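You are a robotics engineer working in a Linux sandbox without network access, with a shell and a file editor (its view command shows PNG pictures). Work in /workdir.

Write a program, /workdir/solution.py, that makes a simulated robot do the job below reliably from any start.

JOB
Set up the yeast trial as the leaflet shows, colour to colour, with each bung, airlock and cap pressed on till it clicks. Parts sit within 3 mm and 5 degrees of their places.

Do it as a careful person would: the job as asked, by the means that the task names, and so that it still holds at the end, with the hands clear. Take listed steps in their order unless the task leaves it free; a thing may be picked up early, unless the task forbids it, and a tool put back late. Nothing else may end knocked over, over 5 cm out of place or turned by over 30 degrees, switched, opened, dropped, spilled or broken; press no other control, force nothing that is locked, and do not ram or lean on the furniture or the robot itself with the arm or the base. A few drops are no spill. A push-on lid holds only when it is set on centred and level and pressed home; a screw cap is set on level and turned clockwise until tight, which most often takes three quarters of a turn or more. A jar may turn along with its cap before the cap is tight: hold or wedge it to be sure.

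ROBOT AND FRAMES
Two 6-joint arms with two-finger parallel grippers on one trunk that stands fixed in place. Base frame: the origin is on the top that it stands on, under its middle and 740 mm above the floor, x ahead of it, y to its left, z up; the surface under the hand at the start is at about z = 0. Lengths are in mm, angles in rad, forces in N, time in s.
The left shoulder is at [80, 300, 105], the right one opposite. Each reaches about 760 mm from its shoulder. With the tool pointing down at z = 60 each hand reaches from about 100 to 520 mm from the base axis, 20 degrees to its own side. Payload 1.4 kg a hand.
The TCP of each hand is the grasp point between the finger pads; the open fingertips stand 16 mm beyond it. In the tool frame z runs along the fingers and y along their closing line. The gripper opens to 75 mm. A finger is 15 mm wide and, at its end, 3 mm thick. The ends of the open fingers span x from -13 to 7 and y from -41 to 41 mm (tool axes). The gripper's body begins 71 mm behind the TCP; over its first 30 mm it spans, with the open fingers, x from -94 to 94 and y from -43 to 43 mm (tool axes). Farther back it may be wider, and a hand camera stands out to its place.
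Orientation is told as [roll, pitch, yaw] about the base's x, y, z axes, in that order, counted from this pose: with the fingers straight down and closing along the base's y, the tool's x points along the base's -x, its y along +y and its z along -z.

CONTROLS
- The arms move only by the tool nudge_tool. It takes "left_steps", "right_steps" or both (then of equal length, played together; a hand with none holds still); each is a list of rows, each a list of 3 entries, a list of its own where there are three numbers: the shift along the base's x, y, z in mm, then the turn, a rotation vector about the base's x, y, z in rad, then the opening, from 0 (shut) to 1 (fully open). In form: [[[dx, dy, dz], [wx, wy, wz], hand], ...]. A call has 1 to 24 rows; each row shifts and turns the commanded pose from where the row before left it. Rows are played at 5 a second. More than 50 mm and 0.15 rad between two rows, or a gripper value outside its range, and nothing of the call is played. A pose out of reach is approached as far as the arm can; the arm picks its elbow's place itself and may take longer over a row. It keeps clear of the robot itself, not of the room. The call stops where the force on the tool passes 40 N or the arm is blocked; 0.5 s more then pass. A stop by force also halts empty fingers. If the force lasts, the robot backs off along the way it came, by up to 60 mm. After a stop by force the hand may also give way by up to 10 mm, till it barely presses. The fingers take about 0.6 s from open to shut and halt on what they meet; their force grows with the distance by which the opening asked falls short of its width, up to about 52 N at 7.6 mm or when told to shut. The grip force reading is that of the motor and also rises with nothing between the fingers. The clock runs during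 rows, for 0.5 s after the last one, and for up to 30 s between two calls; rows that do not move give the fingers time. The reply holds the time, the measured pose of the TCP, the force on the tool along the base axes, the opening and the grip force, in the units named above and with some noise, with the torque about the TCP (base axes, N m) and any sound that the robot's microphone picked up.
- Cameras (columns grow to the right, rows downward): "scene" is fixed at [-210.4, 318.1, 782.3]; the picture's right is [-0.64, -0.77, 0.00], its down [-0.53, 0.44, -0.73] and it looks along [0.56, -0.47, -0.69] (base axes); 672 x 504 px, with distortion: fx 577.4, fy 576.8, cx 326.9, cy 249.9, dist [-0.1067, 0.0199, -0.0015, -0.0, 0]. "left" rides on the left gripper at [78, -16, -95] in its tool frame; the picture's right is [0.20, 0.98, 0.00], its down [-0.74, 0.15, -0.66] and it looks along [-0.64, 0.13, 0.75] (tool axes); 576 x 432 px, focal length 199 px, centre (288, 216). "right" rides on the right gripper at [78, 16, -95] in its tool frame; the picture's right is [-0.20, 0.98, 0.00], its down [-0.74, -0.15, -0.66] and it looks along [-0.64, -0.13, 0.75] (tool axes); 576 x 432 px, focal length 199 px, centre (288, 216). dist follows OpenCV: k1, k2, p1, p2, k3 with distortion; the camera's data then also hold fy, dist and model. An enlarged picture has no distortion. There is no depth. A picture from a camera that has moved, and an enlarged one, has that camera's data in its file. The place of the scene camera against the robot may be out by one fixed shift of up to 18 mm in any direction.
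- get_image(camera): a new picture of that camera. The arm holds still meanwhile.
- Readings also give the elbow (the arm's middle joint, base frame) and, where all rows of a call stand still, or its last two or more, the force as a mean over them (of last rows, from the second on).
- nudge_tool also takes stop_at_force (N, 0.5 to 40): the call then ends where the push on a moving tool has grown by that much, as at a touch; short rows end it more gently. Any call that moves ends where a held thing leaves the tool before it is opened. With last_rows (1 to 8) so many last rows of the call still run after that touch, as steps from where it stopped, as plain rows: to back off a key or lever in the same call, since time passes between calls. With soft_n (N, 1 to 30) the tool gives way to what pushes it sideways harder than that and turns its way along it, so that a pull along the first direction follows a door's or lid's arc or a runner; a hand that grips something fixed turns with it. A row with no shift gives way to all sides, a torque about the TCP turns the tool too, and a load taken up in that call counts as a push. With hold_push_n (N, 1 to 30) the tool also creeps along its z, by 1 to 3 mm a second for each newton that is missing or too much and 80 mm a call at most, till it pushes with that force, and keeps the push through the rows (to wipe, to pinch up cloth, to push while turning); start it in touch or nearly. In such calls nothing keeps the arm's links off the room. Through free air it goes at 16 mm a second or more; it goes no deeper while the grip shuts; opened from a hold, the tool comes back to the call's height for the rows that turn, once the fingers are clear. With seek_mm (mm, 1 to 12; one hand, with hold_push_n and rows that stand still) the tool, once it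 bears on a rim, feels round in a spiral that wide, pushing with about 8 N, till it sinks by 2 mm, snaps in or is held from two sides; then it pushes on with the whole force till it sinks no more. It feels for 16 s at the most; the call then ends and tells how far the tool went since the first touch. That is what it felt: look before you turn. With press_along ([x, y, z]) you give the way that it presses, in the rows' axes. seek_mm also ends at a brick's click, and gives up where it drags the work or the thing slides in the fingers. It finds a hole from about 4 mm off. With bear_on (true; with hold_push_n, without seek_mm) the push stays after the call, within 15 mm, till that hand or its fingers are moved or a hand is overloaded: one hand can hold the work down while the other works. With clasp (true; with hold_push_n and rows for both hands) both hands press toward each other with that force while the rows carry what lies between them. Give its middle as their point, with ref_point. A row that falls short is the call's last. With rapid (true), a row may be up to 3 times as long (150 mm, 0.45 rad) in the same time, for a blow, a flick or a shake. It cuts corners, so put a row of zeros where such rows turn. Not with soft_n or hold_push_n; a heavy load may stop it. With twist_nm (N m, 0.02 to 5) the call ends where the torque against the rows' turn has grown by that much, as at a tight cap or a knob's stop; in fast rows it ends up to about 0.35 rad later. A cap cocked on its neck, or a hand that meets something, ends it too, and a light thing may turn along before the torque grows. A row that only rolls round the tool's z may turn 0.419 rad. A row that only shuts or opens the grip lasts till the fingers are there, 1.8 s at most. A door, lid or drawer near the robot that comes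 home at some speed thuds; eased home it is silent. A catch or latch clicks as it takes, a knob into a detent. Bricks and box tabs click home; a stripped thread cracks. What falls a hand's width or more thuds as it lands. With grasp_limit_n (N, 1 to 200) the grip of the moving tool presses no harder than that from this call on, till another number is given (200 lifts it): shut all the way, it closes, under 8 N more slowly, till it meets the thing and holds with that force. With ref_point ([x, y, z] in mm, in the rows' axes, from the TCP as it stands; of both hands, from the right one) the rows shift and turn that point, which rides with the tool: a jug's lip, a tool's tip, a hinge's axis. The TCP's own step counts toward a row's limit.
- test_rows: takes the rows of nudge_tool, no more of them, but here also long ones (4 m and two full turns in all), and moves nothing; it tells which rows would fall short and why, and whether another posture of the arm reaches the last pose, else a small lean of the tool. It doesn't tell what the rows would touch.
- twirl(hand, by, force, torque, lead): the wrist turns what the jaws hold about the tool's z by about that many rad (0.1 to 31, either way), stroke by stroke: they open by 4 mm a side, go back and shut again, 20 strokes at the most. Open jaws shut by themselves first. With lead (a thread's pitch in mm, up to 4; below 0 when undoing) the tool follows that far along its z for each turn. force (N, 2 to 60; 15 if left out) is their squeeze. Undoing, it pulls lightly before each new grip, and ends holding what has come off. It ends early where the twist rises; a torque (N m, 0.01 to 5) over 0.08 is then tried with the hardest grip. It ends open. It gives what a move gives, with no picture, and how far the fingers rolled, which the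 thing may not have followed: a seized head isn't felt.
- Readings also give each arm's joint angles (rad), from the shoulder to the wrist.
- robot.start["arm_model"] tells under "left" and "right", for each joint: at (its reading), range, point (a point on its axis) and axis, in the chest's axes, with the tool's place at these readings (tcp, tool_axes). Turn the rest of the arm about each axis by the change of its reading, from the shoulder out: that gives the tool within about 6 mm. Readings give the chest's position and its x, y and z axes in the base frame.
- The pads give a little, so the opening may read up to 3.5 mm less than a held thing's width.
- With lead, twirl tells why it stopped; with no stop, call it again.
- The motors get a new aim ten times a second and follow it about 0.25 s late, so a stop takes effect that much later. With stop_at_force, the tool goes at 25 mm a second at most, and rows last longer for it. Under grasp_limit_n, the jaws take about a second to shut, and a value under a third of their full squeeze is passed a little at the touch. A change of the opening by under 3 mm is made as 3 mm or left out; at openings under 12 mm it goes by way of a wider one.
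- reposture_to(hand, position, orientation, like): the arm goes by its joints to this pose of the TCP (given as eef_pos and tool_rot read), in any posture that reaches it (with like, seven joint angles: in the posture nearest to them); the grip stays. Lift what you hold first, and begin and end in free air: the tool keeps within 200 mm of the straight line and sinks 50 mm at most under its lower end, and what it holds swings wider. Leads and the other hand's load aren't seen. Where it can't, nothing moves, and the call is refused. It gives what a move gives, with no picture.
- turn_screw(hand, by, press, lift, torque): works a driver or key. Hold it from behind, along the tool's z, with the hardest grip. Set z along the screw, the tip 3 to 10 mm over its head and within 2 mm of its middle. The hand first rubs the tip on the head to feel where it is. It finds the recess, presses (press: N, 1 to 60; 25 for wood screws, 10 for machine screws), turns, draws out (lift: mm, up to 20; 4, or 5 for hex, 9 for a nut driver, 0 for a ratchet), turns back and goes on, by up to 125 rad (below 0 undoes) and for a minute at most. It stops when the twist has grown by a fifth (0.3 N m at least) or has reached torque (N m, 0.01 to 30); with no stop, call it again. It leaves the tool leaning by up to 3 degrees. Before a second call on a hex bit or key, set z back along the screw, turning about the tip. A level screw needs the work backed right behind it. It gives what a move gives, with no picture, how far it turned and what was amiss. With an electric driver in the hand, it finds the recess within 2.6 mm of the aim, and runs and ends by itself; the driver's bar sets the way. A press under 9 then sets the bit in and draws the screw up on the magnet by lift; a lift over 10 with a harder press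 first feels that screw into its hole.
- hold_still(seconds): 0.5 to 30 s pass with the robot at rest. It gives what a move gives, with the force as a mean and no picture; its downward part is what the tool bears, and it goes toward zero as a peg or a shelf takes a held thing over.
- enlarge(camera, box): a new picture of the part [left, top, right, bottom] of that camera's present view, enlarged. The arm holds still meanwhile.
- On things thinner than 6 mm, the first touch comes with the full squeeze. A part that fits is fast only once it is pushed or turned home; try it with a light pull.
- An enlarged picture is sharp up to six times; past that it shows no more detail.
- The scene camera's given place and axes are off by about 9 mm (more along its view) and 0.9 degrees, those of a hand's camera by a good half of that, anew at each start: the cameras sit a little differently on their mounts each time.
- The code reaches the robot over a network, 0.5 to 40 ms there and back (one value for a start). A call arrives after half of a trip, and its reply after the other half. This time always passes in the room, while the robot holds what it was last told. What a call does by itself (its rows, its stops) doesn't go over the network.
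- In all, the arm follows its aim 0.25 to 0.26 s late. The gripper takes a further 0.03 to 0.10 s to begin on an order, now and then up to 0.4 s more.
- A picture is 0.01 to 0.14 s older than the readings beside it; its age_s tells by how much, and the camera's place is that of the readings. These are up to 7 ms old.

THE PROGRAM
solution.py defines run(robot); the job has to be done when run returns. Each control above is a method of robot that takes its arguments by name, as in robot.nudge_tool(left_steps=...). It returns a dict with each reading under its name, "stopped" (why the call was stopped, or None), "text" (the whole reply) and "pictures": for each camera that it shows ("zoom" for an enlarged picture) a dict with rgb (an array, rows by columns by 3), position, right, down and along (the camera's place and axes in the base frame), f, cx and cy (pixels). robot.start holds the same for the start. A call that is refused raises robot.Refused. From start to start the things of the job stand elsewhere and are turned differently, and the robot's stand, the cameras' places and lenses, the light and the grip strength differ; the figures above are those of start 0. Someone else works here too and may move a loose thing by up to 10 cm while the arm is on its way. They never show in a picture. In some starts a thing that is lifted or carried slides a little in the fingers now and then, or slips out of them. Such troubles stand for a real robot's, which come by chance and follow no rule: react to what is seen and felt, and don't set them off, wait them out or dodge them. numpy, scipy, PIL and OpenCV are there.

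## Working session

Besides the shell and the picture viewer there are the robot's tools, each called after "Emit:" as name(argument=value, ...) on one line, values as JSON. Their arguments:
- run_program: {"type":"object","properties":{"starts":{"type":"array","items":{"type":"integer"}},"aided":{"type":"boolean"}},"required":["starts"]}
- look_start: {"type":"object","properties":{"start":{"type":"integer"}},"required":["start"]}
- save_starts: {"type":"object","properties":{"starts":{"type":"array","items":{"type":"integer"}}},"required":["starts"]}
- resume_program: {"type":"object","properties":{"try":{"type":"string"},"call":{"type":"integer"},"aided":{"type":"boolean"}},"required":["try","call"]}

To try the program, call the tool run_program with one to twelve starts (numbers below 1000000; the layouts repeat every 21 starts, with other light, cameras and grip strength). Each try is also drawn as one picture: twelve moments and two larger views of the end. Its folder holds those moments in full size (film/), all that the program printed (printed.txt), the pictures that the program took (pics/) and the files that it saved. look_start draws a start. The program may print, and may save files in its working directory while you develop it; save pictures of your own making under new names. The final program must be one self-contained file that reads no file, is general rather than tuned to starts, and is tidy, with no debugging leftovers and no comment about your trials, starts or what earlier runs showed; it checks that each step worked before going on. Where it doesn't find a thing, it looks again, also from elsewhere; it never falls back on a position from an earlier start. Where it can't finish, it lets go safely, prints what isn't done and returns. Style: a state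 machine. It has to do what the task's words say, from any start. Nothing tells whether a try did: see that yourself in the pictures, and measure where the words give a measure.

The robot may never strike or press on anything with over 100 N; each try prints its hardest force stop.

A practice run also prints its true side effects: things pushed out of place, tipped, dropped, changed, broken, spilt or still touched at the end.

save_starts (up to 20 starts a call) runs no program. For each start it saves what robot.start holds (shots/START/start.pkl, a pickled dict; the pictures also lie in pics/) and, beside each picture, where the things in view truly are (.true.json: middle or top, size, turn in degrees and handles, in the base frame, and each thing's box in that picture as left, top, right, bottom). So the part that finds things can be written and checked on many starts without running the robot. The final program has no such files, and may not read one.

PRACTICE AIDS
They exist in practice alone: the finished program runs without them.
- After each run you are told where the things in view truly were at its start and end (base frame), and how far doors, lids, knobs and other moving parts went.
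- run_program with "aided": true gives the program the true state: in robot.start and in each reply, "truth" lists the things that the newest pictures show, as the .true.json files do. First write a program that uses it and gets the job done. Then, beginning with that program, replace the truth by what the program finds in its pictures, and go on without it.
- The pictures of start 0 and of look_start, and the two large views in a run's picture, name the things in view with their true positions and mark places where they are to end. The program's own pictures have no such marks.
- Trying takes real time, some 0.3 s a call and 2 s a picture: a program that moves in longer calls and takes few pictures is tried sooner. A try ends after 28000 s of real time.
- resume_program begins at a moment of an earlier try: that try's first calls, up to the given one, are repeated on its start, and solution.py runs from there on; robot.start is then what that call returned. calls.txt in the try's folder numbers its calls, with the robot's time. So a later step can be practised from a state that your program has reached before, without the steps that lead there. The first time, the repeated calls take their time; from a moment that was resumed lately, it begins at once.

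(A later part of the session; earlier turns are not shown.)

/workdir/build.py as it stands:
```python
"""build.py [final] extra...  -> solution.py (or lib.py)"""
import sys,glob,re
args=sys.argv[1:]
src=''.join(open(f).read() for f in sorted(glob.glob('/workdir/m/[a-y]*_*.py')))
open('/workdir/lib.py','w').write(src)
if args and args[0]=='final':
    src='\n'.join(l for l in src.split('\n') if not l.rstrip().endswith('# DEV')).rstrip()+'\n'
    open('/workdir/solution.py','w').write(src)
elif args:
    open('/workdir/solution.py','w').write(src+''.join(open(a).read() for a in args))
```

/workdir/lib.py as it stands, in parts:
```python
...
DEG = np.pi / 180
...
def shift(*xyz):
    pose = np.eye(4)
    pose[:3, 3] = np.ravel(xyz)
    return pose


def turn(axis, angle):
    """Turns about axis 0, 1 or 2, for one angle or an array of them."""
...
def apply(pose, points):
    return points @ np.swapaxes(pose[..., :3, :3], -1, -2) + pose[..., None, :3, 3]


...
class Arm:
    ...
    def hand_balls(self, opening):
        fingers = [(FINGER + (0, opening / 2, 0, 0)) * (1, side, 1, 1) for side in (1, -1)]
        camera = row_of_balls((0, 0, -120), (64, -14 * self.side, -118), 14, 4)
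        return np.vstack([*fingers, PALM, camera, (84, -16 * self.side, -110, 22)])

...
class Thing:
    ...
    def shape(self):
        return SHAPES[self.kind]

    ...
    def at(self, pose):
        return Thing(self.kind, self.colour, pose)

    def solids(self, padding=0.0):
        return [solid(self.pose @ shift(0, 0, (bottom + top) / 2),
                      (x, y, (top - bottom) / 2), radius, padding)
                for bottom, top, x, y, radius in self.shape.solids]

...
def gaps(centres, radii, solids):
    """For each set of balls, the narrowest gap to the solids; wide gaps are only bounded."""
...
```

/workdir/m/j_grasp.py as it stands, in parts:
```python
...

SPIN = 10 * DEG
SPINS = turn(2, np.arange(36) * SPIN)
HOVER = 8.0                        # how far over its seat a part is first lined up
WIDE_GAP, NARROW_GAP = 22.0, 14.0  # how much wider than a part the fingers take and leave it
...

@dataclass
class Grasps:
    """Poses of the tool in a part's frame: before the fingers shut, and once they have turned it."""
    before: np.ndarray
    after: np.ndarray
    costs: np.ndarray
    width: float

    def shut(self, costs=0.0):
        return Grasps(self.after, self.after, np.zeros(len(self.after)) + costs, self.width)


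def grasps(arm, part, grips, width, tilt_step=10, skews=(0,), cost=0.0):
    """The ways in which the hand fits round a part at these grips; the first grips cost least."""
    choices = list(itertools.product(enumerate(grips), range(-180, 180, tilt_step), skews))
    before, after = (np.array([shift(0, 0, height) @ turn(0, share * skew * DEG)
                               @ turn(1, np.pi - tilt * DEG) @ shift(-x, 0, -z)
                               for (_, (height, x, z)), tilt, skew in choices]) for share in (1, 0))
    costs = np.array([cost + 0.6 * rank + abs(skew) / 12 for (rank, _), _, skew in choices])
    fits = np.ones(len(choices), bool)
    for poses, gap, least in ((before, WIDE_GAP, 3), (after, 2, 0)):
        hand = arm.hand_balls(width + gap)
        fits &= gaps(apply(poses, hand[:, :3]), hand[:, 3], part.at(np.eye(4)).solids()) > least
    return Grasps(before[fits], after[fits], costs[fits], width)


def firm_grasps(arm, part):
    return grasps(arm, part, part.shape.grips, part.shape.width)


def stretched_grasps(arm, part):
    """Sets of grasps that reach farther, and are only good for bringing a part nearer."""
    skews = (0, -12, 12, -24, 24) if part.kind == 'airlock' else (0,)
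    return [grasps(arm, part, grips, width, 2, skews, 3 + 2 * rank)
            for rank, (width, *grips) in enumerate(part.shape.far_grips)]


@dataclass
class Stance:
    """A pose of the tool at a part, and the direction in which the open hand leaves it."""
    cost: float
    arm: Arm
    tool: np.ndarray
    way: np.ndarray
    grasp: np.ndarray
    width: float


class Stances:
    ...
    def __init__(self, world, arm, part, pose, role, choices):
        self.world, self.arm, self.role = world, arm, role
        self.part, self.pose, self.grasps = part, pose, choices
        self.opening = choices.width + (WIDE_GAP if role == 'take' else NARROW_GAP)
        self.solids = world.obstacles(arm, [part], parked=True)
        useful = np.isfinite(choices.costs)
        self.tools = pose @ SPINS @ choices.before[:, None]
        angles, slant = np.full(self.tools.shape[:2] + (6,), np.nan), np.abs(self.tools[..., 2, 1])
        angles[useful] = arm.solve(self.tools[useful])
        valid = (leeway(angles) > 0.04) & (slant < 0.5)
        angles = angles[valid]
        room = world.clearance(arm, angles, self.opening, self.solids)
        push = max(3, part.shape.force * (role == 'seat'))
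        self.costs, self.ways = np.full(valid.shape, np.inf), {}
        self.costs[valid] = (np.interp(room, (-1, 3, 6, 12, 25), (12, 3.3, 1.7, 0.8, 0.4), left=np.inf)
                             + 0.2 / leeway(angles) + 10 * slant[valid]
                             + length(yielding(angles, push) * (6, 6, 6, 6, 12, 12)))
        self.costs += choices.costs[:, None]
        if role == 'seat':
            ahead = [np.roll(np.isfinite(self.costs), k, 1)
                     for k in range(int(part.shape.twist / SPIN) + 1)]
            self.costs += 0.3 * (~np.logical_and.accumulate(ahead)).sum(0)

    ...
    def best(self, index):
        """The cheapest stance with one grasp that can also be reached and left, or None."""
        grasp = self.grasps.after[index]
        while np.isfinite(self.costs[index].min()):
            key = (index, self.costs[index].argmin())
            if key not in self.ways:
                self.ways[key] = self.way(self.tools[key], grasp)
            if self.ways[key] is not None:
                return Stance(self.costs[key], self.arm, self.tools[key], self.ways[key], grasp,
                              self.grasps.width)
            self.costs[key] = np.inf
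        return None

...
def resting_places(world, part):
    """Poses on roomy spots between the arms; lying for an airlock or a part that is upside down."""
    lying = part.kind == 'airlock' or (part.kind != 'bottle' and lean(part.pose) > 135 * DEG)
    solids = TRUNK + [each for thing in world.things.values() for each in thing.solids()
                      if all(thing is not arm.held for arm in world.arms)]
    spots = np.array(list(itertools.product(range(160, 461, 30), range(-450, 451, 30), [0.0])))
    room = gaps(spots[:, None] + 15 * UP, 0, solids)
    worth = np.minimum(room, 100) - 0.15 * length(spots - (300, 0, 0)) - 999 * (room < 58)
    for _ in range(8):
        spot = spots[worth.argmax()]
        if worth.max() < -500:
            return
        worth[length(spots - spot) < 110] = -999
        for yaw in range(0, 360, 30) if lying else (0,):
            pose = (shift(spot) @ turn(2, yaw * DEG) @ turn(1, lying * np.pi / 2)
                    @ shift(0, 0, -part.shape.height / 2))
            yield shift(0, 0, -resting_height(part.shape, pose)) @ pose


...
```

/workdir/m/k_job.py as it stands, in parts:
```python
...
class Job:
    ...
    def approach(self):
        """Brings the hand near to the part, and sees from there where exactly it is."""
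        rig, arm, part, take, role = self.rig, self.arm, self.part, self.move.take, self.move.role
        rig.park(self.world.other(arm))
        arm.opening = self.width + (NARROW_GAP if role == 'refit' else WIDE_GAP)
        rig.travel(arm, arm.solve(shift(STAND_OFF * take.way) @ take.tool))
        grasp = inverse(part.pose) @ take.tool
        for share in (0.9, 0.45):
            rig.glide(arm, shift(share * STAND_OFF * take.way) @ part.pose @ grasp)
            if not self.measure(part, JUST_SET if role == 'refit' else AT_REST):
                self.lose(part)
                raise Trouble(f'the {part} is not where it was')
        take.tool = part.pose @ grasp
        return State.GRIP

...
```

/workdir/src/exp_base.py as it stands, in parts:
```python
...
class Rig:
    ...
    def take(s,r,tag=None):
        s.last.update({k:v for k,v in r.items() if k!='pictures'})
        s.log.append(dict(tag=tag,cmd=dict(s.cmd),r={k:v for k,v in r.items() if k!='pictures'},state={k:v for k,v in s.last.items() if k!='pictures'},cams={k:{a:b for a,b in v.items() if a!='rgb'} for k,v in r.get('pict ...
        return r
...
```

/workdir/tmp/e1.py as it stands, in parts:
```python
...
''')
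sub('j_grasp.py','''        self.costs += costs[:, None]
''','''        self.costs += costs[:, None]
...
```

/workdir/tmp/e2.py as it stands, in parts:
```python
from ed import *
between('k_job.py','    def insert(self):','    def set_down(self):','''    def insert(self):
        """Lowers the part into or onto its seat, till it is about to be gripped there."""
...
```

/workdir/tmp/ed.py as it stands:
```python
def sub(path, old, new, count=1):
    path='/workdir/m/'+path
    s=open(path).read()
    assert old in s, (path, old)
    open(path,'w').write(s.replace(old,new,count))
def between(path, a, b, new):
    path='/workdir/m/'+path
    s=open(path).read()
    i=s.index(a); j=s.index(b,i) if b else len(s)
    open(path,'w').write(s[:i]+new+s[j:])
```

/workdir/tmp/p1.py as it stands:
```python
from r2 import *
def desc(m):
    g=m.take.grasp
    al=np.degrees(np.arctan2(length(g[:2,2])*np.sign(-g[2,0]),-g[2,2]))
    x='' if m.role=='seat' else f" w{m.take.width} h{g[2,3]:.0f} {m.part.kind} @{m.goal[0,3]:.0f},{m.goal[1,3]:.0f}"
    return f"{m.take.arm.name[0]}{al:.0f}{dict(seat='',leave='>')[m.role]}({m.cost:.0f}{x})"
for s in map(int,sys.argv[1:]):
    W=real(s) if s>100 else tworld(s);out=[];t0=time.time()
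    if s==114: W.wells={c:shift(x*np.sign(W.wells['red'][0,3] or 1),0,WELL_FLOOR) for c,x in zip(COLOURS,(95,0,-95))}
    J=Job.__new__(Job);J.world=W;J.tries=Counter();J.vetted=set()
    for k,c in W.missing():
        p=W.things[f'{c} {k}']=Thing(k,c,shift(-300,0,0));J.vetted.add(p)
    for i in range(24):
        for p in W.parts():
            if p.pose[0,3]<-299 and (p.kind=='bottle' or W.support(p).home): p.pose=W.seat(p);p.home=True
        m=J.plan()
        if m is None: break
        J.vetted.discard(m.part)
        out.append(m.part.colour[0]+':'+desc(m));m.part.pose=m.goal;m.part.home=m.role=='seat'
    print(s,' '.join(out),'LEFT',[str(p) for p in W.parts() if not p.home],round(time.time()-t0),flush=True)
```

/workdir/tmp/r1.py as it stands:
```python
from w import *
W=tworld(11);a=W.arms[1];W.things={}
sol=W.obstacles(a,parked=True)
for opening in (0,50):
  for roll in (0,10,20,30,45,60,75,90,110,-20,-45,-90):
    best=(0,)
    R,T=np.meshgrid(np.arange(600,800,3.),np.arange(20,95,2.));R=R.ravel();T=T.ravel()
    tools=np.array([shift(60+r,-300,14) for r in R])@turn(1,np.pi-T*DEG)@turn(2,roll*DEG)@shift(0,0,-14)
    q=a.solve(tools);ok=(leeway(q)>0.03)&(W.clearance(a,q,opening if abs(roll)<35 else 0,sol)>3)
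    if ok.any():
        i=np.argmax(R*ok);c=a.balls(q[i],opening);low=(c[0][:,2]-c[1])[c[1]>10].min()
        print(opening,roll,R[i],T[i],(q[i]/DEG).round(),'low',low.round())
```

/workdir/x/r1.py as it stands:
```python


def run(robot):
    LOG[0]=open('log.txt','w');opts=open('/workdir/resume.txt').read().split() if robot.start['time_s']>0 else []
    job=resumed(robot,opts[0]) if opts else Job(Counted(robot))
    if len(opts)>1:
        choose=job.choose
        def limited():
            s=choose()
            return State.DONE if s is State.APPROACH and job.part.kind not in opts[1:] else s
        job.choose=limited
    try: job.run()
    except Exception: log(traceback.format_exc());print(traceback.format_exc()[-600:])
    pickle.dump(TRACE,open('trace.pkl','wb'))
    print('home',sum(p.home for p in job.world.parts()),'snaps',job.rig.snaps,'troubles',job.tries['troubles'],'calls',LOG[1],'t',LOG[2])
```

```bash
cd /workdir && cat > tmp/e.py <<'EOF'
from ed import *
J='j_grasp.py'
sub(J,'''SPIN = 10 * DEG
SPINS = turn(2, np.arange(36) * SPIN)''','''SPIN = 6 * DEG
SPINS = turn(2, np.arange(60) * SPIN)''')
between(J,'    width: float\n\n    def shut','@dataclass\nclass Stance:','''    width: float
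    gap: float = WIDE_GAP

    def shut(self, costs):
        return replace(self, before=self.after, costs=costs)


def grasps(arm, part, grips, width, gap=WIDE_GAP, tilt_step=10, skews=(0,), cost=0.0):
    """The ways in which the hand fits round a part at these grips; the first grips cost least."""
    choices = list(itertools.product(enumerate(grips), range(-180, 180, tilt_step), skews))
    before, after = (np.array([shift(0, 0, height) @ turn(0, share * skew * DEG)
                               @ turn(1, np.pi - tilt * DEG) @ shift(-x, 0, -z)
                               for (_, (height, x, z)), tilt, skew in choices]) for share in (1, 0))
    costs = np.array([cost + 0.6 * rank + abs(skew) / 12 for (rank, _), _, skew in choices])
    fits = np.ones(len(choices), bool)
    for poses, wider, least in ((before, gap, 2), (after, 2, 0)):
        hand = arm.hand_balls(width + wider)
        fits &= gaps(apply(poses, hand[:, :3]), hand[:, 3], part.at(np.eye(4)).solids()) > least
    return Grasps(before[fits], after[fits], costs[fits], width, gap)


def firm_grasps(arm, part):
    return grasps(arm, part, part.shape.grips, part.shape.width)


def stretched_grasps(arm, part):
    """Sets of grasps that reach farther, and are only good for bringing a part nearer."""
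    skews = (0, -12, 12, -24, 24) if part.kind == 'airlock' else (0,)
    return [grasps(arm, part, grips, width, NARROW_GAP + 2, 2, skews, 3 + 2 * rank)
            for rank, (width, *grips) in enumerate(part.shape.far_grips)]


''')
sub(J,'''    grasp: np.ndarray
    width: float
''','''    grasp: np.ndarray
    width: float
    opening: float
''')
sub(J,"(WIDE_GAP if role == 'take' else NARROW_GAP)","(choices.gap if role == 'take' else NARROW_GAP)")
sub(J,"self.grasps.width)\n","self.grasps.width, self.opening)\n")
sub(J,"(slant < 0.5)","(slant < 0.6)")
sub(J,"self.costs += 0.3 * (~np.logical_and.accumulate(ahead)).sum(0)","self.costs += 1.7 * SPIN * (~np.logical_and.accumulate(ahead)).sum(0)")
sub('k_job.py',"arm.opening = self.width + (NARROW_GAP if role == 'refit' else WIDE_GAP)","arm.opening = take.opening")
EOF
PYTHONPATH=tmp python3 tmp/e.py; (./py tmp/p1.py 113 0 > tmp/o1.txt 2>&1 & sleep 1; ./py tmp/p1.py 19 116 118 > tmp/o2.txt 2>&1; wait; cat tmp/o1.txt tmp/o2.txt)
```

```text
113 r:l50>(16 w41 h19 cap @340,-240) y:r128>(19 w9 h-2 airlock @438,-308) r:r40(2) b:l40(2) y:r70(2) y:l20(3) r:r30(4) b:l30(4) y:r90(4) r:l100(5) b:l-50(6) y:l30(4) r:r40(4) b:l40(6) LEFT [] 32
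0 r:r40(2) y:r30(2) b:r50(2) r:r20(3) b:r20(3) y:l50(5) b:r90(4) y:r90(4) r:r-80(12) y:r30(3) r:r30(3) LEFT [] 16
19 y:r-38>(18 w34 h93 airlock @250,-494) y:r40(2) r:l40(2) b:r40(2) r:l20(3) b:r20(3) y:l40(5) y:r60(4) b:r-50(6) r:r100(7) y:r30(3) b:r30(4) r:r50(7) LEFT [] 33
116 b:r138>(15 w9 h-3 airlock @272,-128) r:l40(2) b:r50(2) y:l50(2) r:r20(3) y:r20(3) b:r20(3) b:r90(4) r:r100(9) y:r90(11) r:r30(4) b:r40(4) y:r40(4) LEFT [] 38
118 r:r140>(14 w34 h42 airlock @182,98) b:r120>(12 w34 h54 airlock @272,-158) y:r40(2) r:l30(2) b:l60(2) r:r20(3) y:r20(3) b:r50(5) b:r90(4) r:l90(4) y:r90(4) r:r30(4) y:r30(4) b:r30(4) LEFT [] 56
```

```bash
cd /workdir && cat > tmp/e.py <<'EOF'
from ed import *
sub('j_grasp.py',"range(-450, 451, 30)","range(-360, 361, 30)")
EOF
PYTHONPATH=tmp python3 tmp/e.py; python3 build.py x/dev.py x/r1.py; python3 -c "import ast;ast.parse(open('solution.py').read())"
```

```text
(no output)
```

Emit:
run_program(starts=[128,134,135,137,139,142,144,145], aided=true)

```text
start 128: the program ran to its end; ended at 1193 s after 719 calls; force stops 0; side effects: none; picture: runs/031_start128/film.png
truly, at the start (base frame, mm): red trial bottle middle [456.0, -10.0, 64.0], turned -45.0 degrees; yellow trial bottle middle [250.0, -185.0, 64.0], turned 119.0 degrees; blue trial bottle middle [214.0, -46.0, 64.0], turned 63.0 degrees; red bung middle [326.0, 342.0, 14.0], turned -154.0 degrees; red airlock middle [196.0, -400.0, 17.0], turned -99.0 degrees; red dust cap middle [574.0, -419.0, 8.0], turned 177.0 degrees; yellow bung middle [151.0, 36.0, 14.0], turned 180.0 degrees; yellow airlock middle [517.0, -249.0, 17.0], turned -86.0 degrees; yellow dust cap middle [341.0, -312.0, 8.0], turned 80.0 degrees; blue bung middle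 [456.0, 152.0, 14.0], turned -135.0 degrees; blue airlock middle [489.0, -135.0, 17.0], turned 29.0 degrees; blue dust cap middle [317.0, -436.0, 8.0], turned 72.0 degrees; airlock stand middle [450.0, -390.0, 14.0], turned -90.0 degrees; leaflet middle [676.0, -121.0, 133.0], turned -90.0 degrees
truly, at the end (base frame, mm): red trial bottle middle [372.0, -4.0, 72.0], turned -104.0 degrees; yellow trial bottle middle [226.0, -59.0, 64.0], turned 61.0 degrees; blue trial bottle middle [369.0, -195.0, 72.0], turned 5.0 degrees; red bung middle [372.0, -4.0, 136.0], turned 166.0 degrees; red airlock middle [372.0, -4.0, 170.0], turned -175.0 degrees; red dust cap middle [372.0, -4.0, 211.0], turned -120.0 degrees; yellow airlock middle [517.0, -249.0, 17.0], turned -86.0 degrees; yellow dust cap middle [341.0, -312.0, 8.0], turned 80.0 degrees; blue bung middle [369.0, -195.0, 136.0], turned -175.0 degrees; blue airlock middle [369.0, -195.0, 170.0], turned 76.0 degrees; blue dust cap middle [369.0, -195.0, 211.0], turned 59.0 degrees
LINE_UP: the yellow bottle cannot be lined up
LIFT: the yellow bottle did not come away
LINE_UP: the yellow bottle cannot be lined up
LINE_UP: the yellow bottle cannot be lined up
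LINE_UP: the yellow bottle cannot be lined up
LINE_UP: the yellow bottle cannot be lined up
LINE_UP: the yellow bottle cannot be lined up
LINE_UP: the yellow bottle cannot be lined up
LINE_UP: the yellow bottle cannot be lined up
APPROACH: the right arm finds no free way
Not in place: yellow bottle, yellow bung, yellow airlock, yellow cap
home 8 snaps 6 troubles 10 calls 719 t 1192.6

start 134: the program ran to its end; ended at 1792 s after 959 calls; force stops 0; side effects: none; picture: runs/031_start134/film.png
truly, at the start (base frame, mm): red trial bottle middle [164.0, 26.0, 64.0], turned -115.0 degrees; yellow trial bottle middle [-3.0, 165.0, 64.0], turned -108.0 degrees; blue trial bottle middle [357.0, -39.0, 64.0], turned 169.0 degrees; red bung middle [80.0, -75.0, 14.0], turned -41.0 degrees; red airlock middle [498.0, 200.0, 17.0], turned 139.0 degrees; red dust cap middle [755.0, 243.0, 8.0], turned -24.0 degrees; yellow bung middle [250.0, -140.0, 14.0], turned 160.0 degrees; yellow airlock middle [716.0, -58.0, 17.0], turned 124.0 degrees; yellow dust cap middle [473.0, -41.0, 8.0], turned -65.0 degrees; blue bung middle [333.0, 226.0, 14.0], turned 130.0 degrees; blue airlock middle [415.0, -131.0, 17.0], turned -22.0 degrees; blue dust cap middle [572.0, -34.0, 8.0], turned -148.0 degrees; leaflet middle [403.0, 374.0, 133.0], turned 1.0 degrees; airlock stand middle [690.0, 150.0, 14.0], turned 0.0 degrees
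truly, at the end (base frame, mm): red trial bottle middle [306.0, 69.0, 72.0], turned -126.0 degrees; yellow trial bottle middle [399.0, 70.0, 72.0], turned 51.0 degrees; blue trial bottle middle [482.0, -63.0, 27.0], turned -55.0 degrees; red bung middle [80.0, -75.0, 14.0], turned -41.0 degrees; red airlock middle [498.0, 200.0, 17.0], turned 139.0 degrees; red dust cap middle [755.0, 243.0, 8.0], turned -24.0 degrees; yellow bung middle [399.0, 70.0, 136.0], turned 51.0 degrees; yellow airlock middle [399.0, 70.0, 170.0], turned -141.0 degrees; yellow dust cap middle [398.0, 69.0, 211.0], turned -42.0 degrees; blue bung middle [333.0, 226.0, 14.0], turned 130.0 degrees; blue airlock middle [415.0, -131.0, 17.0], turned -22.0 degrees; blue dust cap middle [572.0, -34.0, 8.0], turned -148.0 degrees; leaflet middle [403.0, 374.0, 133.0], turned 1.0 degrees
LINE_UP: the blue bottle cannot be lined up
LINE_UP: the blue bottle cannot be lined up
LINE_UP: the blue bottle cannot be lined up
LINE_UP: the blue bottle cannot be lined up
LINE_UP: the blue bottle cannot be lined up
LINE_UP: the blue bottle cannot be lined up
LINE_UP: the blue bottle cannot be lined up
CARRY: the left arm was stopped on its way
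LINE_UP: the yellow bottle cannot be lined up
LIFT: the yellow bottle did not come away
APPROACH: the blue bottle is not where it was
APPROACH: the yellow cap is not where it was
Not in place: blue bottle, red bung, blue bung, red airlock, blue airlock, red cap, blue cap
home 5 snaps 3 troubles 12 calls 959 t 1792.1

start 135: the program ran to its end; ended at 1667 s after 932 calls; force stops 0; side effects: none; picture: runs/031_start135/film.png
truly, at the start (base frame, mm): red trial bottle middle [381.0, -60.0, 64.0], turned 131.0 degrees; yellow trial bottle middle [182.0, 54.0, 64.0], turned 79.0 degrees; blue trial bottle middle [286.0, 25.0, 64.0], turned -83.0 degrees; red bung middle [312.0, 190.0, 14.0], turned 150.0 degrees; red airlock middle [469.0, -102.0, 17.0], turned 123.0 degrees; red dust cap middle [366.0, -349.0, 8.0], turned 132.0 degrees; yellow bung middle [62.0, 93.0, 14.0], turned 122.0 degrees; yellow airlock middle [282.0, -446.0, 17.0], turned 62.0 degrees; yellow dust cap middle [270.0, -269.0, 8.0], turned 25.0 degrees; blue bung middle [225.0, -174.0, 14.0], turned 109.0 degrees; blue airlock middle [442.0, -161.0, 17.0], turned -24.0 degrees; blue dust cap middle [561.0, -507.0, 8.0], turned -105.0 degrees; airlock stand middle [594.0, -311.0, 14.0], turned -45.0 degrees; leaflet middle [550.0, 27.0, 133.0], turned -48.0 degrees
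truly, at the end (base frame, mm): red trial bottle middle [266.0, -95.0, 72.0], turned 52.0 degrees; yellow trial bottle middle [180.0, 63.0, 64.0], turned -49.0 degrees; blue trial bottle middle [332.0, 3.0, 64.0], turned -140.0 degrees; red bung middle [266.0, -95.0, 136.0], turned 52.0 degrees; red airlock middle [266.0, -94.0, 170.0], turned -91.0 degrees; red dust cap middle [265.0, -94.0, 211.0], turned -125.0 degrees; yellow bung middle [62.0, 93.0, 14.0], turned 122.0 degrees; yellow airlock middle [282.0, -446.0, 17.0], turned 62.0 degrees; yellow dust cap middle [270.0, -269.0, 8.0], turned 25.0 degrees; blue bung middle [225.0, -174.0, 14.0], turned 109.0 degrees; blue airlock middle [442.0, -161.0, 17.0], turned -24.0 degrees; blue dust cap middle [561.0, -507.0, 8.0], turned -105.0 degrees
LINE_UP: the blue bottle cannot be lined up
LINE_UP: the yellow bottle cannot be lined up
INSERT: the red bottle does not go in
LINE_UP: the yellow bottle cannot be lined up
LINE_UP: the blue bottle cannot be lined up
LINE_UP: the blue bottle cannot be lined up
LINE_UP: the blue bottle cannot be lined up
LINE_UP: the blue bottle cannot be lined up
LINE_UP: the blue bottle cannot be lined up
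LINE_UP: the blue bottle cannot be lined up
LINE_UP: the blue bottle cannot be lined up
LINE_UP: the blue bottle cannot be lined up
CARRY: the right arm finds no free way
CARRY: the right arm finds no free way
CARRY: the right arm finds no free way
CARRY: the right arm finds no free way
CARRY: the right arm finds no free way
CARRY: the right arm finds no free way
CARRY: the right arm finds no free way
Not in place: yellow bottle, blue bottle, yellow bung, blue bung, yellow airlock, blue airlock, yellow cap, blue cap
home 4 snaps 3 troubles 19 calls 932 t 1666.6

start 137: the program ran to its end; ended at 2309 s after 1330 calls; force stops 1, the hardest at 44 N; side effects: al cap yellow is still touched; picture: runs/031_start137/film.png
truly, at the start (base frame, mm): red trial bottle middle [411.0, 103.0, 64.0], turned -49.0 degrees; yellow trial bottle middle [214.0, -253.0, 64.0], turned -119.0 degrees; blue trial bottle middle [276.0, 204.0, 64.0], turned 60.0 degrees; red bung middle [136.0, 6.0, 14.0], turned -28.0 degrees; red airlock middle [491.0, -28.0, 17.0], turned 167.0 degrees; red dust cap middle [285.0, -198.0, 8.0], turned 100.0 degrees; yellow bung middle [388.0, -290.0, 14.0], turned -139.0 degrees; yellow airlock middle [563.0, -135.0, 17.0], turned 111.0 degrees; yellow dust cap middle [607.0, -67.0, 8.0], turned -158.0 degrees; blue bung middle [194.0, 138.0, 14.0], turned 139.0 degrees; blue airlock middle [757.0, -342.0, 17.0], turned -155.0 degrees; blue dust cap middle [605.0, -311.0, 8.0], turned 84.0 degrees; airlock stand middle [665.0, -240.0, 14.0], turned -45.0 degrees; leaflet middle [618.0, 123.0, 133.0], turned -45.0 degrees
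truly, at the end (base frame, mm): red trial bottle middle [336.0, -24.0, 72.0], turned -127.0 degrees; yellow trial bottle middle [317.0, -322.0, 27.0], turned 81.0 degrees; blue trial bottle middle [281.0, 237.0, 64.0], turned 29.0 degrees; red bung middle [336.0, -24.0, 136.0], turned -127.0 degrees; red airlock middle [336.0, -24.0, 170.0], turned -106.0 degrees; red dust cap middle [400.0, -93.0, 16.0], turned -158.0 degrees; yellow bung middle [253.0, -312.0, 27.0], turned 81.0 degrees; yellow airlock middle [219.0, -306.0, 27.0], turned 81.0 degrees; yellow dust cap middle [386.0, -100.0, 272.0], turned 117.0 degrees; blue bung middle [194.0, 138.0, 14.0], turned 139.0 degrees; blue airlock middle [183.0, -174.0, 17.0], turned 40.0 degrees; blue dust cap middle [605.0, -311.0, 8.0], turned 84.0 degrees; leaflet middle [618.0, 123.0, 133.0], turned -45.0 degrees; airlock stand middle [665.0, -240.0, 14.0], turned -45.0 degrees
LINE_UP: the blue bottle cannot be lined up
LINE_UP: the blue bottle cannot be lined up
LINE_UP: the yellow bottle cannot be lined up
LINE_UP: the blue bottle cannot be lined up
LINE_UP: the blue bottle cannot be lined up
LINE_UP: the blue bottle cannot be lined up
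LINE_UP: the blue bottle cannot be lined up
LINE_UP: the blue bottle cannot be lined up
LINE_UP: the blue bottle cannot be lined up
LINE_UP: the blue bottle cannot be lined up
APPROACH: the red airlock is not where it was
GRIP: the fingers missed the red cap
LINE_UP: the yellow cap cannot be lined up
LINE_UP: the yellow cap cannot be lined up
LINE_UP: the yellow cap cannot be lined up
LINE_UP: the yellow cap cannot be lined up
LINE_UP: the yellow cap cannot be lined up
LINE_UP: the yellow cap cannot be lined up
LINE_UP: the yellow cap cannot be lined up
LINE_UP: the yellow cap cannot be lined up
  File "solution.py", line 1786, in run
    state = getattr(self, state.name.lower())()
  File "solution.py", line 2104, in let_go
    rig.glide(arm, shift(-resting_height(part.shape, part.pose) * UP) @ arm.tool(), 4,
    ~~~~~~~~~^^^^^^^^^^^^^^^^^^^^^^^^^^^^^^^^^^^^^^^^^^^^^^^^^^^^^^^^^^^^^^^^^^^^^^^^^
              stop_at_force=15)
              ^^^^^^^^^^^^^^^^^
  File "solution.py", line 1336, in glide
    return self.follow(arm, arm.solve(poses), **options)
           ~~~~~~~~~~~^^^^^^^^^^^^^^^^^^^^^^^^^^^^^^^^^^
TypeError: Rig.follow() got an unexpected keyword argument 'stop_at_force'

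home 6 snaps 4 troubles 20 calls 1330 t 2309.4

start 139: the program ran to its end; ended at 1262 s after 766 calls; force stops 0; side effects: none; picture: runs/031_start139/film.png
truly, at the start (base frame, mm): red trial bottle middle [274.0, 360.0, 64.0], turned 97.0 degrees; yellow trial bottle middle [60.0, 112.0, 64.0], turned -94.0 degrees; blue trial bottle middle [366.0, 48.0, 64.0], turned 70.0 degrees; red bung middle [192.0, -11.0, 14.0], turned -117.0 degrees; red airlock middle [738.0, -345.0, 17.0], turned 165.0 degrees; red dust cap middle [615.0, -350.0, 8.0], turned -160.0 degrees; yellow bung middle [331.0, -168.0, 14.0], turned 4.0 degrees; yellow airlock middle [453.0, -354.0, 17.0], turned 179.0 degrees; yellow dust cap middle [389.0, -283.0, 8.0], turned -166.0 degrees; blue bung middle [376.0, 253.0, 14.0], turned -95.0 degrees; blue airlock middle [493.0, -54.0, 17.0], turned 131.0 degrees; blue dust cap middle [258.0, -263.0, 8.0], turned 22.0 degrees; airlock stand middle [665.0, -240.0, 14.0], turned -45.0 degrees; leaflet middle [650.0, 28.0, 133.0], turned -53.0 degrees
truly, at the end (base frame, mm): red trial bottle middle [336.0, -23.0, 72.0], turned 8.0 degrees; yellow trial bottle middle [405.0, -91.0, 72.0], turned 121.0 degrees; blue trial bottle middle [335.0, 154.0, 64.0], turned 83.0 degrees; red bung middle [336.0, -23.0, 136.0], turned -172.0 degrees; red airlock middle [336.0, -23.0, 170.0], turned 144.0 degrees; red dust cap middle [335.0, -23.0, 211.0], turned -111.0 degrees; yellow bung middle [405.0, -91.0, 136.0], turned -59.0 degrees; yellow airlock middle [405.0, -91.0, 170.0], turned -102.0 degrees; yellow dust cap middle [405.0, -91.0, 211.0], turned -94.0 degrees; blue bung middle [376.0, 253.0, 14.0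], turned -95.0 degrees; blue airlock middle [255.0, -114.0, 17.0], turned 31.0 degrees; blue dust cap middle [258.0, -263.0, 8.0], turned 22.0 degrees
LINE_UP: the blue bottle cannot be lined up
LINE_UP: the blue bottle cannot be lined up
LINE_UP: the blue bottle cannot be lined up
LINE_UP: the blue bottle cannot be lined up
LINE_UP: the blue bottle cannot be lined up
LINE_UP: the blue bottle cannot be lined up
LINE_UP: the blue bottle cannot be lined up
LINE_UP: the blue bottle cannot be lined up
LINE_UP: the blue bottle cannot be lined up
Not in place: blue bottle, blue bung, blue airlock, blue cap
home 8 snaps 6 troubles 9 calls 766 t 1262.4

start 142: the program ran to its end; ended at 1249 s after 717 calls; force stops 0; side effects: none; picture: runs/031_start142/film.png
truly, at the start (base frame, mm): red trial bottle middle [342.0, 35.0, 64.0], turned 129.0 degrees; yellow trial bottle middle [495.0, -104.0, 64.0], turned -126.0 degrees; blue trial bottle middle [399.0, 141.0, 64.0], turned -30.0 degrees; red bung middle [231.0, -128.0, 14.0], turned -173.0 degrees; red airlock middle [511.0, -320.0, 17.0], turned 72.0 degrees; red dust cap middle [317.0, -533.0, 8.0], turned 109.0 degrees; yellow bung middle [214.0, 76.0, 14.0], turned -39.0 degrees; yellow airlock middle [487.0, -196.0, 17.0], turned -9.0 degrees; blue bung middle [531.0, 21.0, 14.0], turned -149.0 degrees; blue airlock middle [531.0, -478.0, 17.0], turned 88.0 degrees; blue dust cap middle [302.0, -207.0, 8.0], turned 63.0 degrees; airlock stand middle [450.0, -490.0, 14.0], turned -90.0 degrees; leaflet middle [674.0, -200.0, 133.0], turned -90.0 degrees
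truly, at the end (base frame, mm): red trial bottle middle [369.0, -104.0, 72.0], turned 93.0 degrees; yellow trial bottle middle [371.0, -200.0, 72.0], turned 135.0 degrees; blue trial bottle middle [348.0, 94.0, 64.0], turned -12.0 degrees; red bung middle [369.0, -104.0, 136.0], turned 93.0 degrees; red airlock middle [369.0, -104.0, 170.0], turned 162.0 degrees; red dust cap middle [369.0, -104.0, 211.0], turned -114.0 degrees; yellow bung middle [371.0, -200.0, 136.0], turned -135.0 degrees; yellow airlock middle [371.0, -200.0, 170.0], turned 140.0 degrees; yellow dust cap middle [371.0, -199.0, 211.0], turned 136.0 degrees; blue bung middle [531.0, 21.0, 14.0], turned -149.0 degrees; blue airlock middle [531.0, -478.0, 17.0], turned 88.0 degrees; blue dust cap middle [302.0, -207.0, 8.0], turned 63.0 degrees; airlock stand middle [450.0, -490.0, 14.0], turned -90.0 degrees
LINE_UP: the blue bottle cannot be lined up
LINE_UP: the blue bottle cannot be lined up
LIFT: the blue bottle did not come away
LINE_UP: the blue bottle cannot be lined up
LINE_UP: the blue bottle cannot be lined up
LINE_UP: the blue bottle cannot be lined up
LINE_UP: the blue bottle cannot be lined up
LINE_UP: the blue bottle cannot be lined up
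LINE_UP: the blue bottle cannot be lined up
APPROACH: the right arm finds no free way
CARRY: the right arm finds no free way
Not in place: blue bottle, blue bung, blue airlock, blue cap
home 8 snaps 6 troubles 11 calls 717 t 1249.4

start 144: the program ran to its end; ended at 1528 s after 869 calls; force stops 0; side effects: none; picture: runs/031_start144/film.png
truly, at the start (base frame, mm): red trial bottle middle [127.0, -14.0, 64.0], turned -71.0 degrees; yellow trial bottle middle [476.0, -152.0, 64.0], turned 176.0 degrees; blue trial bottle middle [143.0, -203.0, 64.0], turned 121.0 degrees; red bung middle [213.0, 74.0, 14.0], turned 80.0 degrees; red airlock middle [345.0, -417.0, 17.0], turned -128.0 degrees; red dust cap middle [156.0, -597.0, 8.0], turned -176.0 degrees; yellow bung middle [226.0, -192.0, 14.0], turned 17.0 degrees; yellow airlock middle [375.0, -283.0, 40.0], turned 16.0 degrees; yellow dust cap middle [238.0, -600.0, 8.0], turned 96.0 degrees; blue bung middle [594.0, -4.0, 14.0], turned 172.0 degrees; blue airlock middle [401.0, -637.0, 17.0], turned -16.0 degrees; blue dust cap middle [258.0, -342.0, 8.0], turned -62.0 degrees; leaflet middle [623.0, -280.0, 133.0], turned -90.0 degrees; airlock stand middle [450.0, -490.0, 14.0], turned -90.0 degrees
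truly, at the end (base frame, mm): yellow trial bottle middle [371.0, -200.0, 72.0], turned 97.0 degrees; blue trial bottle middle [371.0, -294.0, 72.0], turned 25.0 degrees; red bung middle [213.0, 74.0, 14.0], turned 80.0 degrees; red airlock middle [345.0, -417.0, 17.0], turned -128.0 degrees; red dust cap middle [156.0, -597.0, 8.0], turned -176.0 degrees; yellow bung middle [371.0, -200.0, 136.0], turned 7.0 degrees; yellow airlock middle [371.0, -200.0, 170.0], turned 3.0 degrees; yellow dust cap middle [371.0, -200.0, 211.0], turned 117.0 degrees; blue bung middle [371.0, -294.0, 136.0], turned 115.0 degrees; blue airlock middle [371.0, -294.0, 170.0], turned -123.0 degrees; blue dust cap middle [371.0, -294.0, 211.0], turned -115.0 degrees
LINE_UP: the red bottle cannot be lined up
LINE_UP: the red bottle cannot be lined up
LINE_UP: the red bottle cannot be lined up
LINE_UP: the red bottle cannot be lined up
LIFT: the red bottle did not come away
LINE_UP: the red bottle cannot be lined up
LINE_UP: the red bottle cannot be lined up
LINE_UP: the red bottle cannot be lined up
LINE_UP: the red bottle cannot be lined up
LINE_UP: the blue bottle cannot be lined up
Not in place: red bottle, red bung, red airlock, red cap
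home 8 snaps 6 troubles 10 calls 869 t 1528.1

start 145: the program ran to its end; ended at 1806 s after 828 calls; force stops 0; side effects: none; picture: runs/031_start145/film.png
truly, at the start (base frame, mm): red trial bottle middle [174.0, -89.0, 64.0], turned -171.0 degrees; yellow trial bottle middle [248.0, 101.0, 64.0], turned -1.0 degrees; blue trial bottle middle [331.0, -146.0, 64.0], turned -176.0 degrees; red bung middle [240.0, 330.0, 14.0], turned -25.0 degrees; red airlock middle [556.0, -289.0, 17.0], turned 136.0 degrees; red dust cap middle [704.0, -171.0, 8.0], turned -92.0 degrees; yellow airlock middle [781.0, -328.0, 17.0], turned 6.0 degrees; yellow dust cap middle [457.0, -404.0, 8.0], turned 53.0 degrees; blue bung middle [344.0, 74.0, 14.0], turned -144.0 degrees; blue airlock middle [391.0, -242.0, 17.0], turned 37.0 degrees; blue dust cap middle [356.0, -375.0, 8.0], turned -8.0 degrees; airlock stand middle [665.0, -240.0, 14.0], turned -45.0 degrees; leaflet middle [509.0, 120.0, 133.0], turned -42.0 degrees
truly, at the end (base frame, mm): red trial bottle middle [336.0, -24.0, 72.0], turned -160.0 degrees; yellow trial bottle middle [404.0, -91.0, 72.0], turned -114.0 degrees; blue trial bottle middle [178.0, 59.0, 64.0], turned -149.0 degrees; red bung middle [336.0, -24.0, 136.0], turned -70.0 degrees; red airlock middle [336.0, -24.0, 170.0], turned 177.0 degrees; red dust cap middle [704.0, -171.0, 8.0], turned -92.0 degrees; yellow bung middle [404.0, -91.0, 136.0], turned 156.0 degrees; yellow airlock middle [781.0, -328.0, 17.0], turned 6.0 degrees; yellow dust cap middle [457.0, -404.0, 8.0], turned 53.0 degrees; blue bung middle [344.0, 74.0, 14.0], turned -144.0 degrees; blue airlock middle [391.0, -242.0, 17.0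], turned 37.0 degrees; blue dust cap middle [356.0, -375.0, 8.0], turned -8.0 degrees
APPROACH: the red cap is not where it was
APPROACH: the red cap is not where it was
APPROACH: the red cap is not where it was
APPROACH: the red cap is not where it was
APPROACH: the red cap is not where it was
APPROACH: the red cap is not where it was
APPROACH: the red cap is not where it was
APPROACH: the red cap is not where it was
APPROACH: the red cap is not where it was
LINE_UP: the blue bottle cannot be lined up
LINE_UP: the blue bottle cannot be lined up
LINE_UP: the blue bottle cannot be lined up
LINE_UP: the blue bottle cannot be lined up
CARRY: the right arm finds no free way
LINE_UP: the blue bottle cannot be lined up
CARRY: the right arm finds no free way
LINE_UP: the blue bottle cannot be lined up
LINE_UP: the blue bottle cannot be lined up
LINE_UP: the blue bottle cannot be lined up
CARRY: the right arm finds no free way
APPROACH: the red bung is not where it was
APPROACH: the left arm finds no free way
APPROACH: the left arm finds no free way
Not in place: blue bottle, blue bung, yellow airlock, blue airlock, red cap, yellow cap, blue cap
home 5 snaps 3 troubles 23 calls 828 t 1805.6
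```

```bash
cd /workdir; for k in "cork rack" bottle bung airlock cap; do echo $k; cat runs/031*/log.txt | grep "measure [a-z]* *$k" | sed 's/.*measure [a-z]* [a-z]* //' | awk '{b=int($1*10); h[b]++} END{for(i=0;i<=10;i++) printf "%d:%d ", i,h[i]; print ""}'; done; ./lg 031_start139 100 260 "settle" 200 | head -70
```

```text
cork rack
0:375 1:88 2:179 3:15 4:19 5:19 6:32 7:1 8:1 9:0 10:0 
bottle
0:0 1:0 2:1 3:0 4:17 5:136 6:452 7:100 8:2 9:0 10:0 
bung
0:0 1:0 2:1 3:0 4:0 5:1 6:16 7:6 8:29 9:87 10:0 
airlock
0:0 1:1 2:73 3:3 4:29 5:84 6:27 7:11 8:0 9:0 10:0 
cap
0:0 1:0 2:2 3:4 4:10 5:7 6:6 7:111 8:14 9:0 10:0 
[106 239s] BA 44 1999 0.2 0.92 [338, 103, 174, 218, 239, 417, 416, 148, 166, 388, 50, 40, 44, 433, 344, 418, 101, 87, 76, 175, 71, 417, 405, 236, 212, 123, 432, 372, 235, 283, 127, 198, 13, 68, 429, 1
[106 239s] leaflet 726 402
[106 239s] rack 0.8 0.84
[106 239s] stand 0.74 0.94
[106 239s] red True [('cap', 617.0, -353.0, 7.0, 0.96), ('bung', 616.0, -354.0, 6.0, 0.65), ('airlock', 755.0, -352.0, 16.0, 0.88), ('bung', 196.0, -12.0, 18.0, 0.96), ('bottle', 280.0, 359.0, 61.0, 0
[106 239s] red False []
[106 239s] yellow True [('cap', 391.0, -285.0, 8.0, 0.93), ('bung', 391.0, -285.0, 6.0, 0.68), ('airlock', 467.0, -357.0, 17.0, 0.73), ('cap', 334.0, -169.0, 11.0, 0.44), ('bung', 334.0, -169.0, 18.0,
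[106 239s] yellow False []
[106 239s] blue True [('airlock', 506.0, -65.0, 14.0, 0.96), ('bung', 381.0, 251.0, 18.0, 0.99), ('bottle', 370.0, 46.0, 60.0, 0.84), ('cap', 260.0, -265.0, 8.0, 1.0), ('bung', 259.0, -265.0, 6.0, 0.5
[106 239s] blue False []
[106 239s] level [-0.1 -0.  -0.2] [-0.1  0.3 -0.2 -0.2  0.1  0.5 -0.3  0.1  0.1 -0.1 -0. ]
[106 239s] labels -1 [[0.0, 0.0, 0.0], [0.0, 0.0, 0.0], [0.0, 0.0, 0.0]]
[106 239s] labels 1 [[0.0, 0.0, 10.8], [0.0, 9.0, 0.0], [8.8, 0.0, 0.0]]
[106 239s] white leaflet [632.6  13.5 131.8] lean 60.0 
[106 239s] cork rack [406.6 -94.4  20.2] lean 0.0 
[106 239s] wood stand [ 667.3 -244.4   14.3] lean 0.0 
[106 239s] red bung [196.  -12.3  13.7] lean 0.0 T0:[192.0, -11.0, 14.0] tilt 0 yaw -117.0
[106 239s] red cap [ 616.5 -353.2    7.6] lean 0.0 T0:[615.0, -350.0, 8.0] tilt 0 yaw -160.0
[106 239s] red bottle [280.4 358.9  64.1] lean 0.0 T0:[274.0, 360.0, 64.0] tilt 0 yaw 97.0
[106 239s] red airlock [ 742.9 -349.5   16. ] lean 90.0 T0:[738.0, -345.0, 17.0] tilt 90 yaw 165.0
[106 239s] yellow bung [ 333.7 -169.4   13.9] lean 0.0 T0:[331.0, -168.0, 14.0] tilt 0 yaw 4.0
[106 239s] yellow cap [ 391.3 -284.9    7.8] lean 0.0 T0:[389.0, -283.0, 8.0] tilt 0 yaw -166.0
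[106 239s] yellow bottle [ 64.2 111.8  64. ] lean 0.0 T0:[60.0, 112.0, 64.0] tilt 0 yaw -94.0
[106 239s] yellow airlock [ 454.8 -355.7   16.8] lean 90.0 T0:[453.0, -354.0, 17.0] tilt 90 yaw 179.0
[106 239s] blue cap [ 260.2 -264.8    8.1] lean 0.0 T0:[258.0, -263.0, 8.0] tilt 0 yaw 22.0
[106 239s] blue bung [381.4 251.2  13.9] lean 0.0 T0:[376.0, 253.0, 14.0] tilt 0 yaw -95.0
[106 239s] blue airlock [498.2 -56.3  13.7] lean 90.0 T0:[493.0, -54.0, 17.0] tilt 90 yaw 131.0
[106 239s] blue bottle [370.3  45.9  64. ] lean 0.0 T0:[366.0, 48.0, 64.0] tilt 0 yaw 70.0
[106 239s] CHOOSE 
[106 239s]    move red airlock right leave 14.55 w 34 h 31.23 tilt 140.0 [ -3.9  65.8 -51.2  24.4  -3.2  11.9] [181.9  98. ]
[106 239s] APPROACH red airlock
[112 283s]    measure red airlock 0.73 0.74 [ 740.8 -350.9   17.6] lean 90.0 d [-1.9 -0.4  1.6] T0:[738.0, -345.0, 17.0] tilt 90 yaw 165.0
[114 284s]    measure red airlock 0.74 0.78 [ 741.1 -350.4   17.6] lean 89.9 d [ 0.4  0.5 -0. ] T0:[738.0, -345.0, 17.0] tilt 90 yaw 165.0
[114 284s] GRIP red airlock
[118 292s]    grip 32.4 39.4 [-1.7  0.1  0.6]
[118 292s] LIFT red airlock
[120 294s]    measure red airlock 0.74 0.8 [ 720.3 -346.    57.9] lean 90.8 d [ 0.4 -0.6 -0.5] T0:[718.0, -342.0, 56.0] tilt 91 yaw 66.0
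[120 294s] CARRY red airlock
[120 294s]    stance 2.89 [ 80.3  18.4  26.4   6.  -34.9  38.9]
[122 307s] SET_DOWN red airlock
[123 307s]    measure red airlock 0.75 0.85 [219.4 123.   43.5] lean 89.7 d [ 0.  -0.6  0. ] T0:[214.0, 124.0, 43.0] tilt 90 yaw 122.0
[125 310s] RELEASE red airlock
[127 313s] CHECK red airlock
[128 313s]    measure red airlock 0.69 0.67 [220.8 121.   18.1] lean 90.1 d [0.7 1.2 1.2] T0:[215.0, 122.0, 17.0] tilt 90 yaw 120.0
[128 313s] CHOOSE red airlock
[128 313s]    move blue airlock right leave 12.22 w 34 h 54.13 tilt 120.0 [ 32.8  54.7 -41.6  72.  -28.2  82. ] [ 272.  -158.1]
[128 313s] APPROACH blue airlock
[132 330s]    measure blue airlock 0.65 0.79 [498.1 -57.7  19.2] lean 90.2 d [ 0.  -1.3  5.6] T0:[493.0, -54.0, 17.0] tilt 90 yaw 131.0
[134 331s]    measure blue airlock 0.66 0.79 [497.8 -57.9  19.2] lean 90.2 d [-0.4 -0.3  0.1] T0:[493.0, -54.0, 17.0] tilt 90 yaw 131.0
[134 331s] GRIP blue airlock
[136 334s]    grip 32.7 39.6 [2.2 1.7 0.2]
[136 334s] LIFT blue airlock
[138 336s]    measure blue airlock 0.68 0.79 [486.2 -42.5  67.6] lean 90.2 d [-0.1  0.7  0.2] T0:[482.0, -39.0, 67.0] tilt 90 yaw -138.0
[138 336s] CARRY blue airlock
[138 336s]    stance 1.17 [ 35.7   0.2  38.5  47.7  32.  -82.7]
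[140 348s] SET_DOWN blue airlock
[141 348s]    measure blue airlock 0.62 0.82 [ 253.  -122.7   40.7] lean 91.0 d [ 2.  -0.8  0.1] T0:[250.0, -123.0, 40.0] tilt 91 yaw 43.0
[143 351s] RELEASE blue airlock
[145 353s] CHECK blue airlock
[146 353s]    measure blue airlock 0.59 0.77 [ 256.9 -114.4   17. ] lean 90.2 d [7.  5.7 0.2] T0:[255.0, -114.0, 17.0] tilt 90 yaw 31.0
[146 353s] CHOOSE blue airlock
[146 353s]    move yellow bottle right seat 1.54 w 35 h 123.72 tilt 40.0 [ 84.8   3.9  15.5  31.2  16.7 -16.7] [406.6 -94.4]
[146 353s] APPROACH yellow bottle
[149 363s]    measure yellow bottle 0.6 0.81 [ 63.8 111.8  64.7] lean 0.2 d [-0.4  0.3  0.7] T0:[60.0, 112.0, 64.0] tilt 0 yaw -94.0
[151 365s]    measure yellow bottle 0.63 0.85 [ 63.8 112.   64.6] lean 0.3 d [ 0.1  0.3 -0.1] T0:[60.0, 112.0, 64.0] tilt 0 yaw -94.0
[151 365s] GRIP yellow bottle
[154 370s]    grip 34.5 49.9 [-0.1 -2.2  0.7]
[154 370s] LIFT yellow bottle
[156 371s]    measure yellow bottle 0.6 0.92 [ 68.1  89.1 107.4] lean 1.5 d [-0.3 -0.7 -0.1] T0:[64.0, 89.0, 106.0] tilt 2 yaw -94.0
[156 371s] CARRY yellow bottle
```

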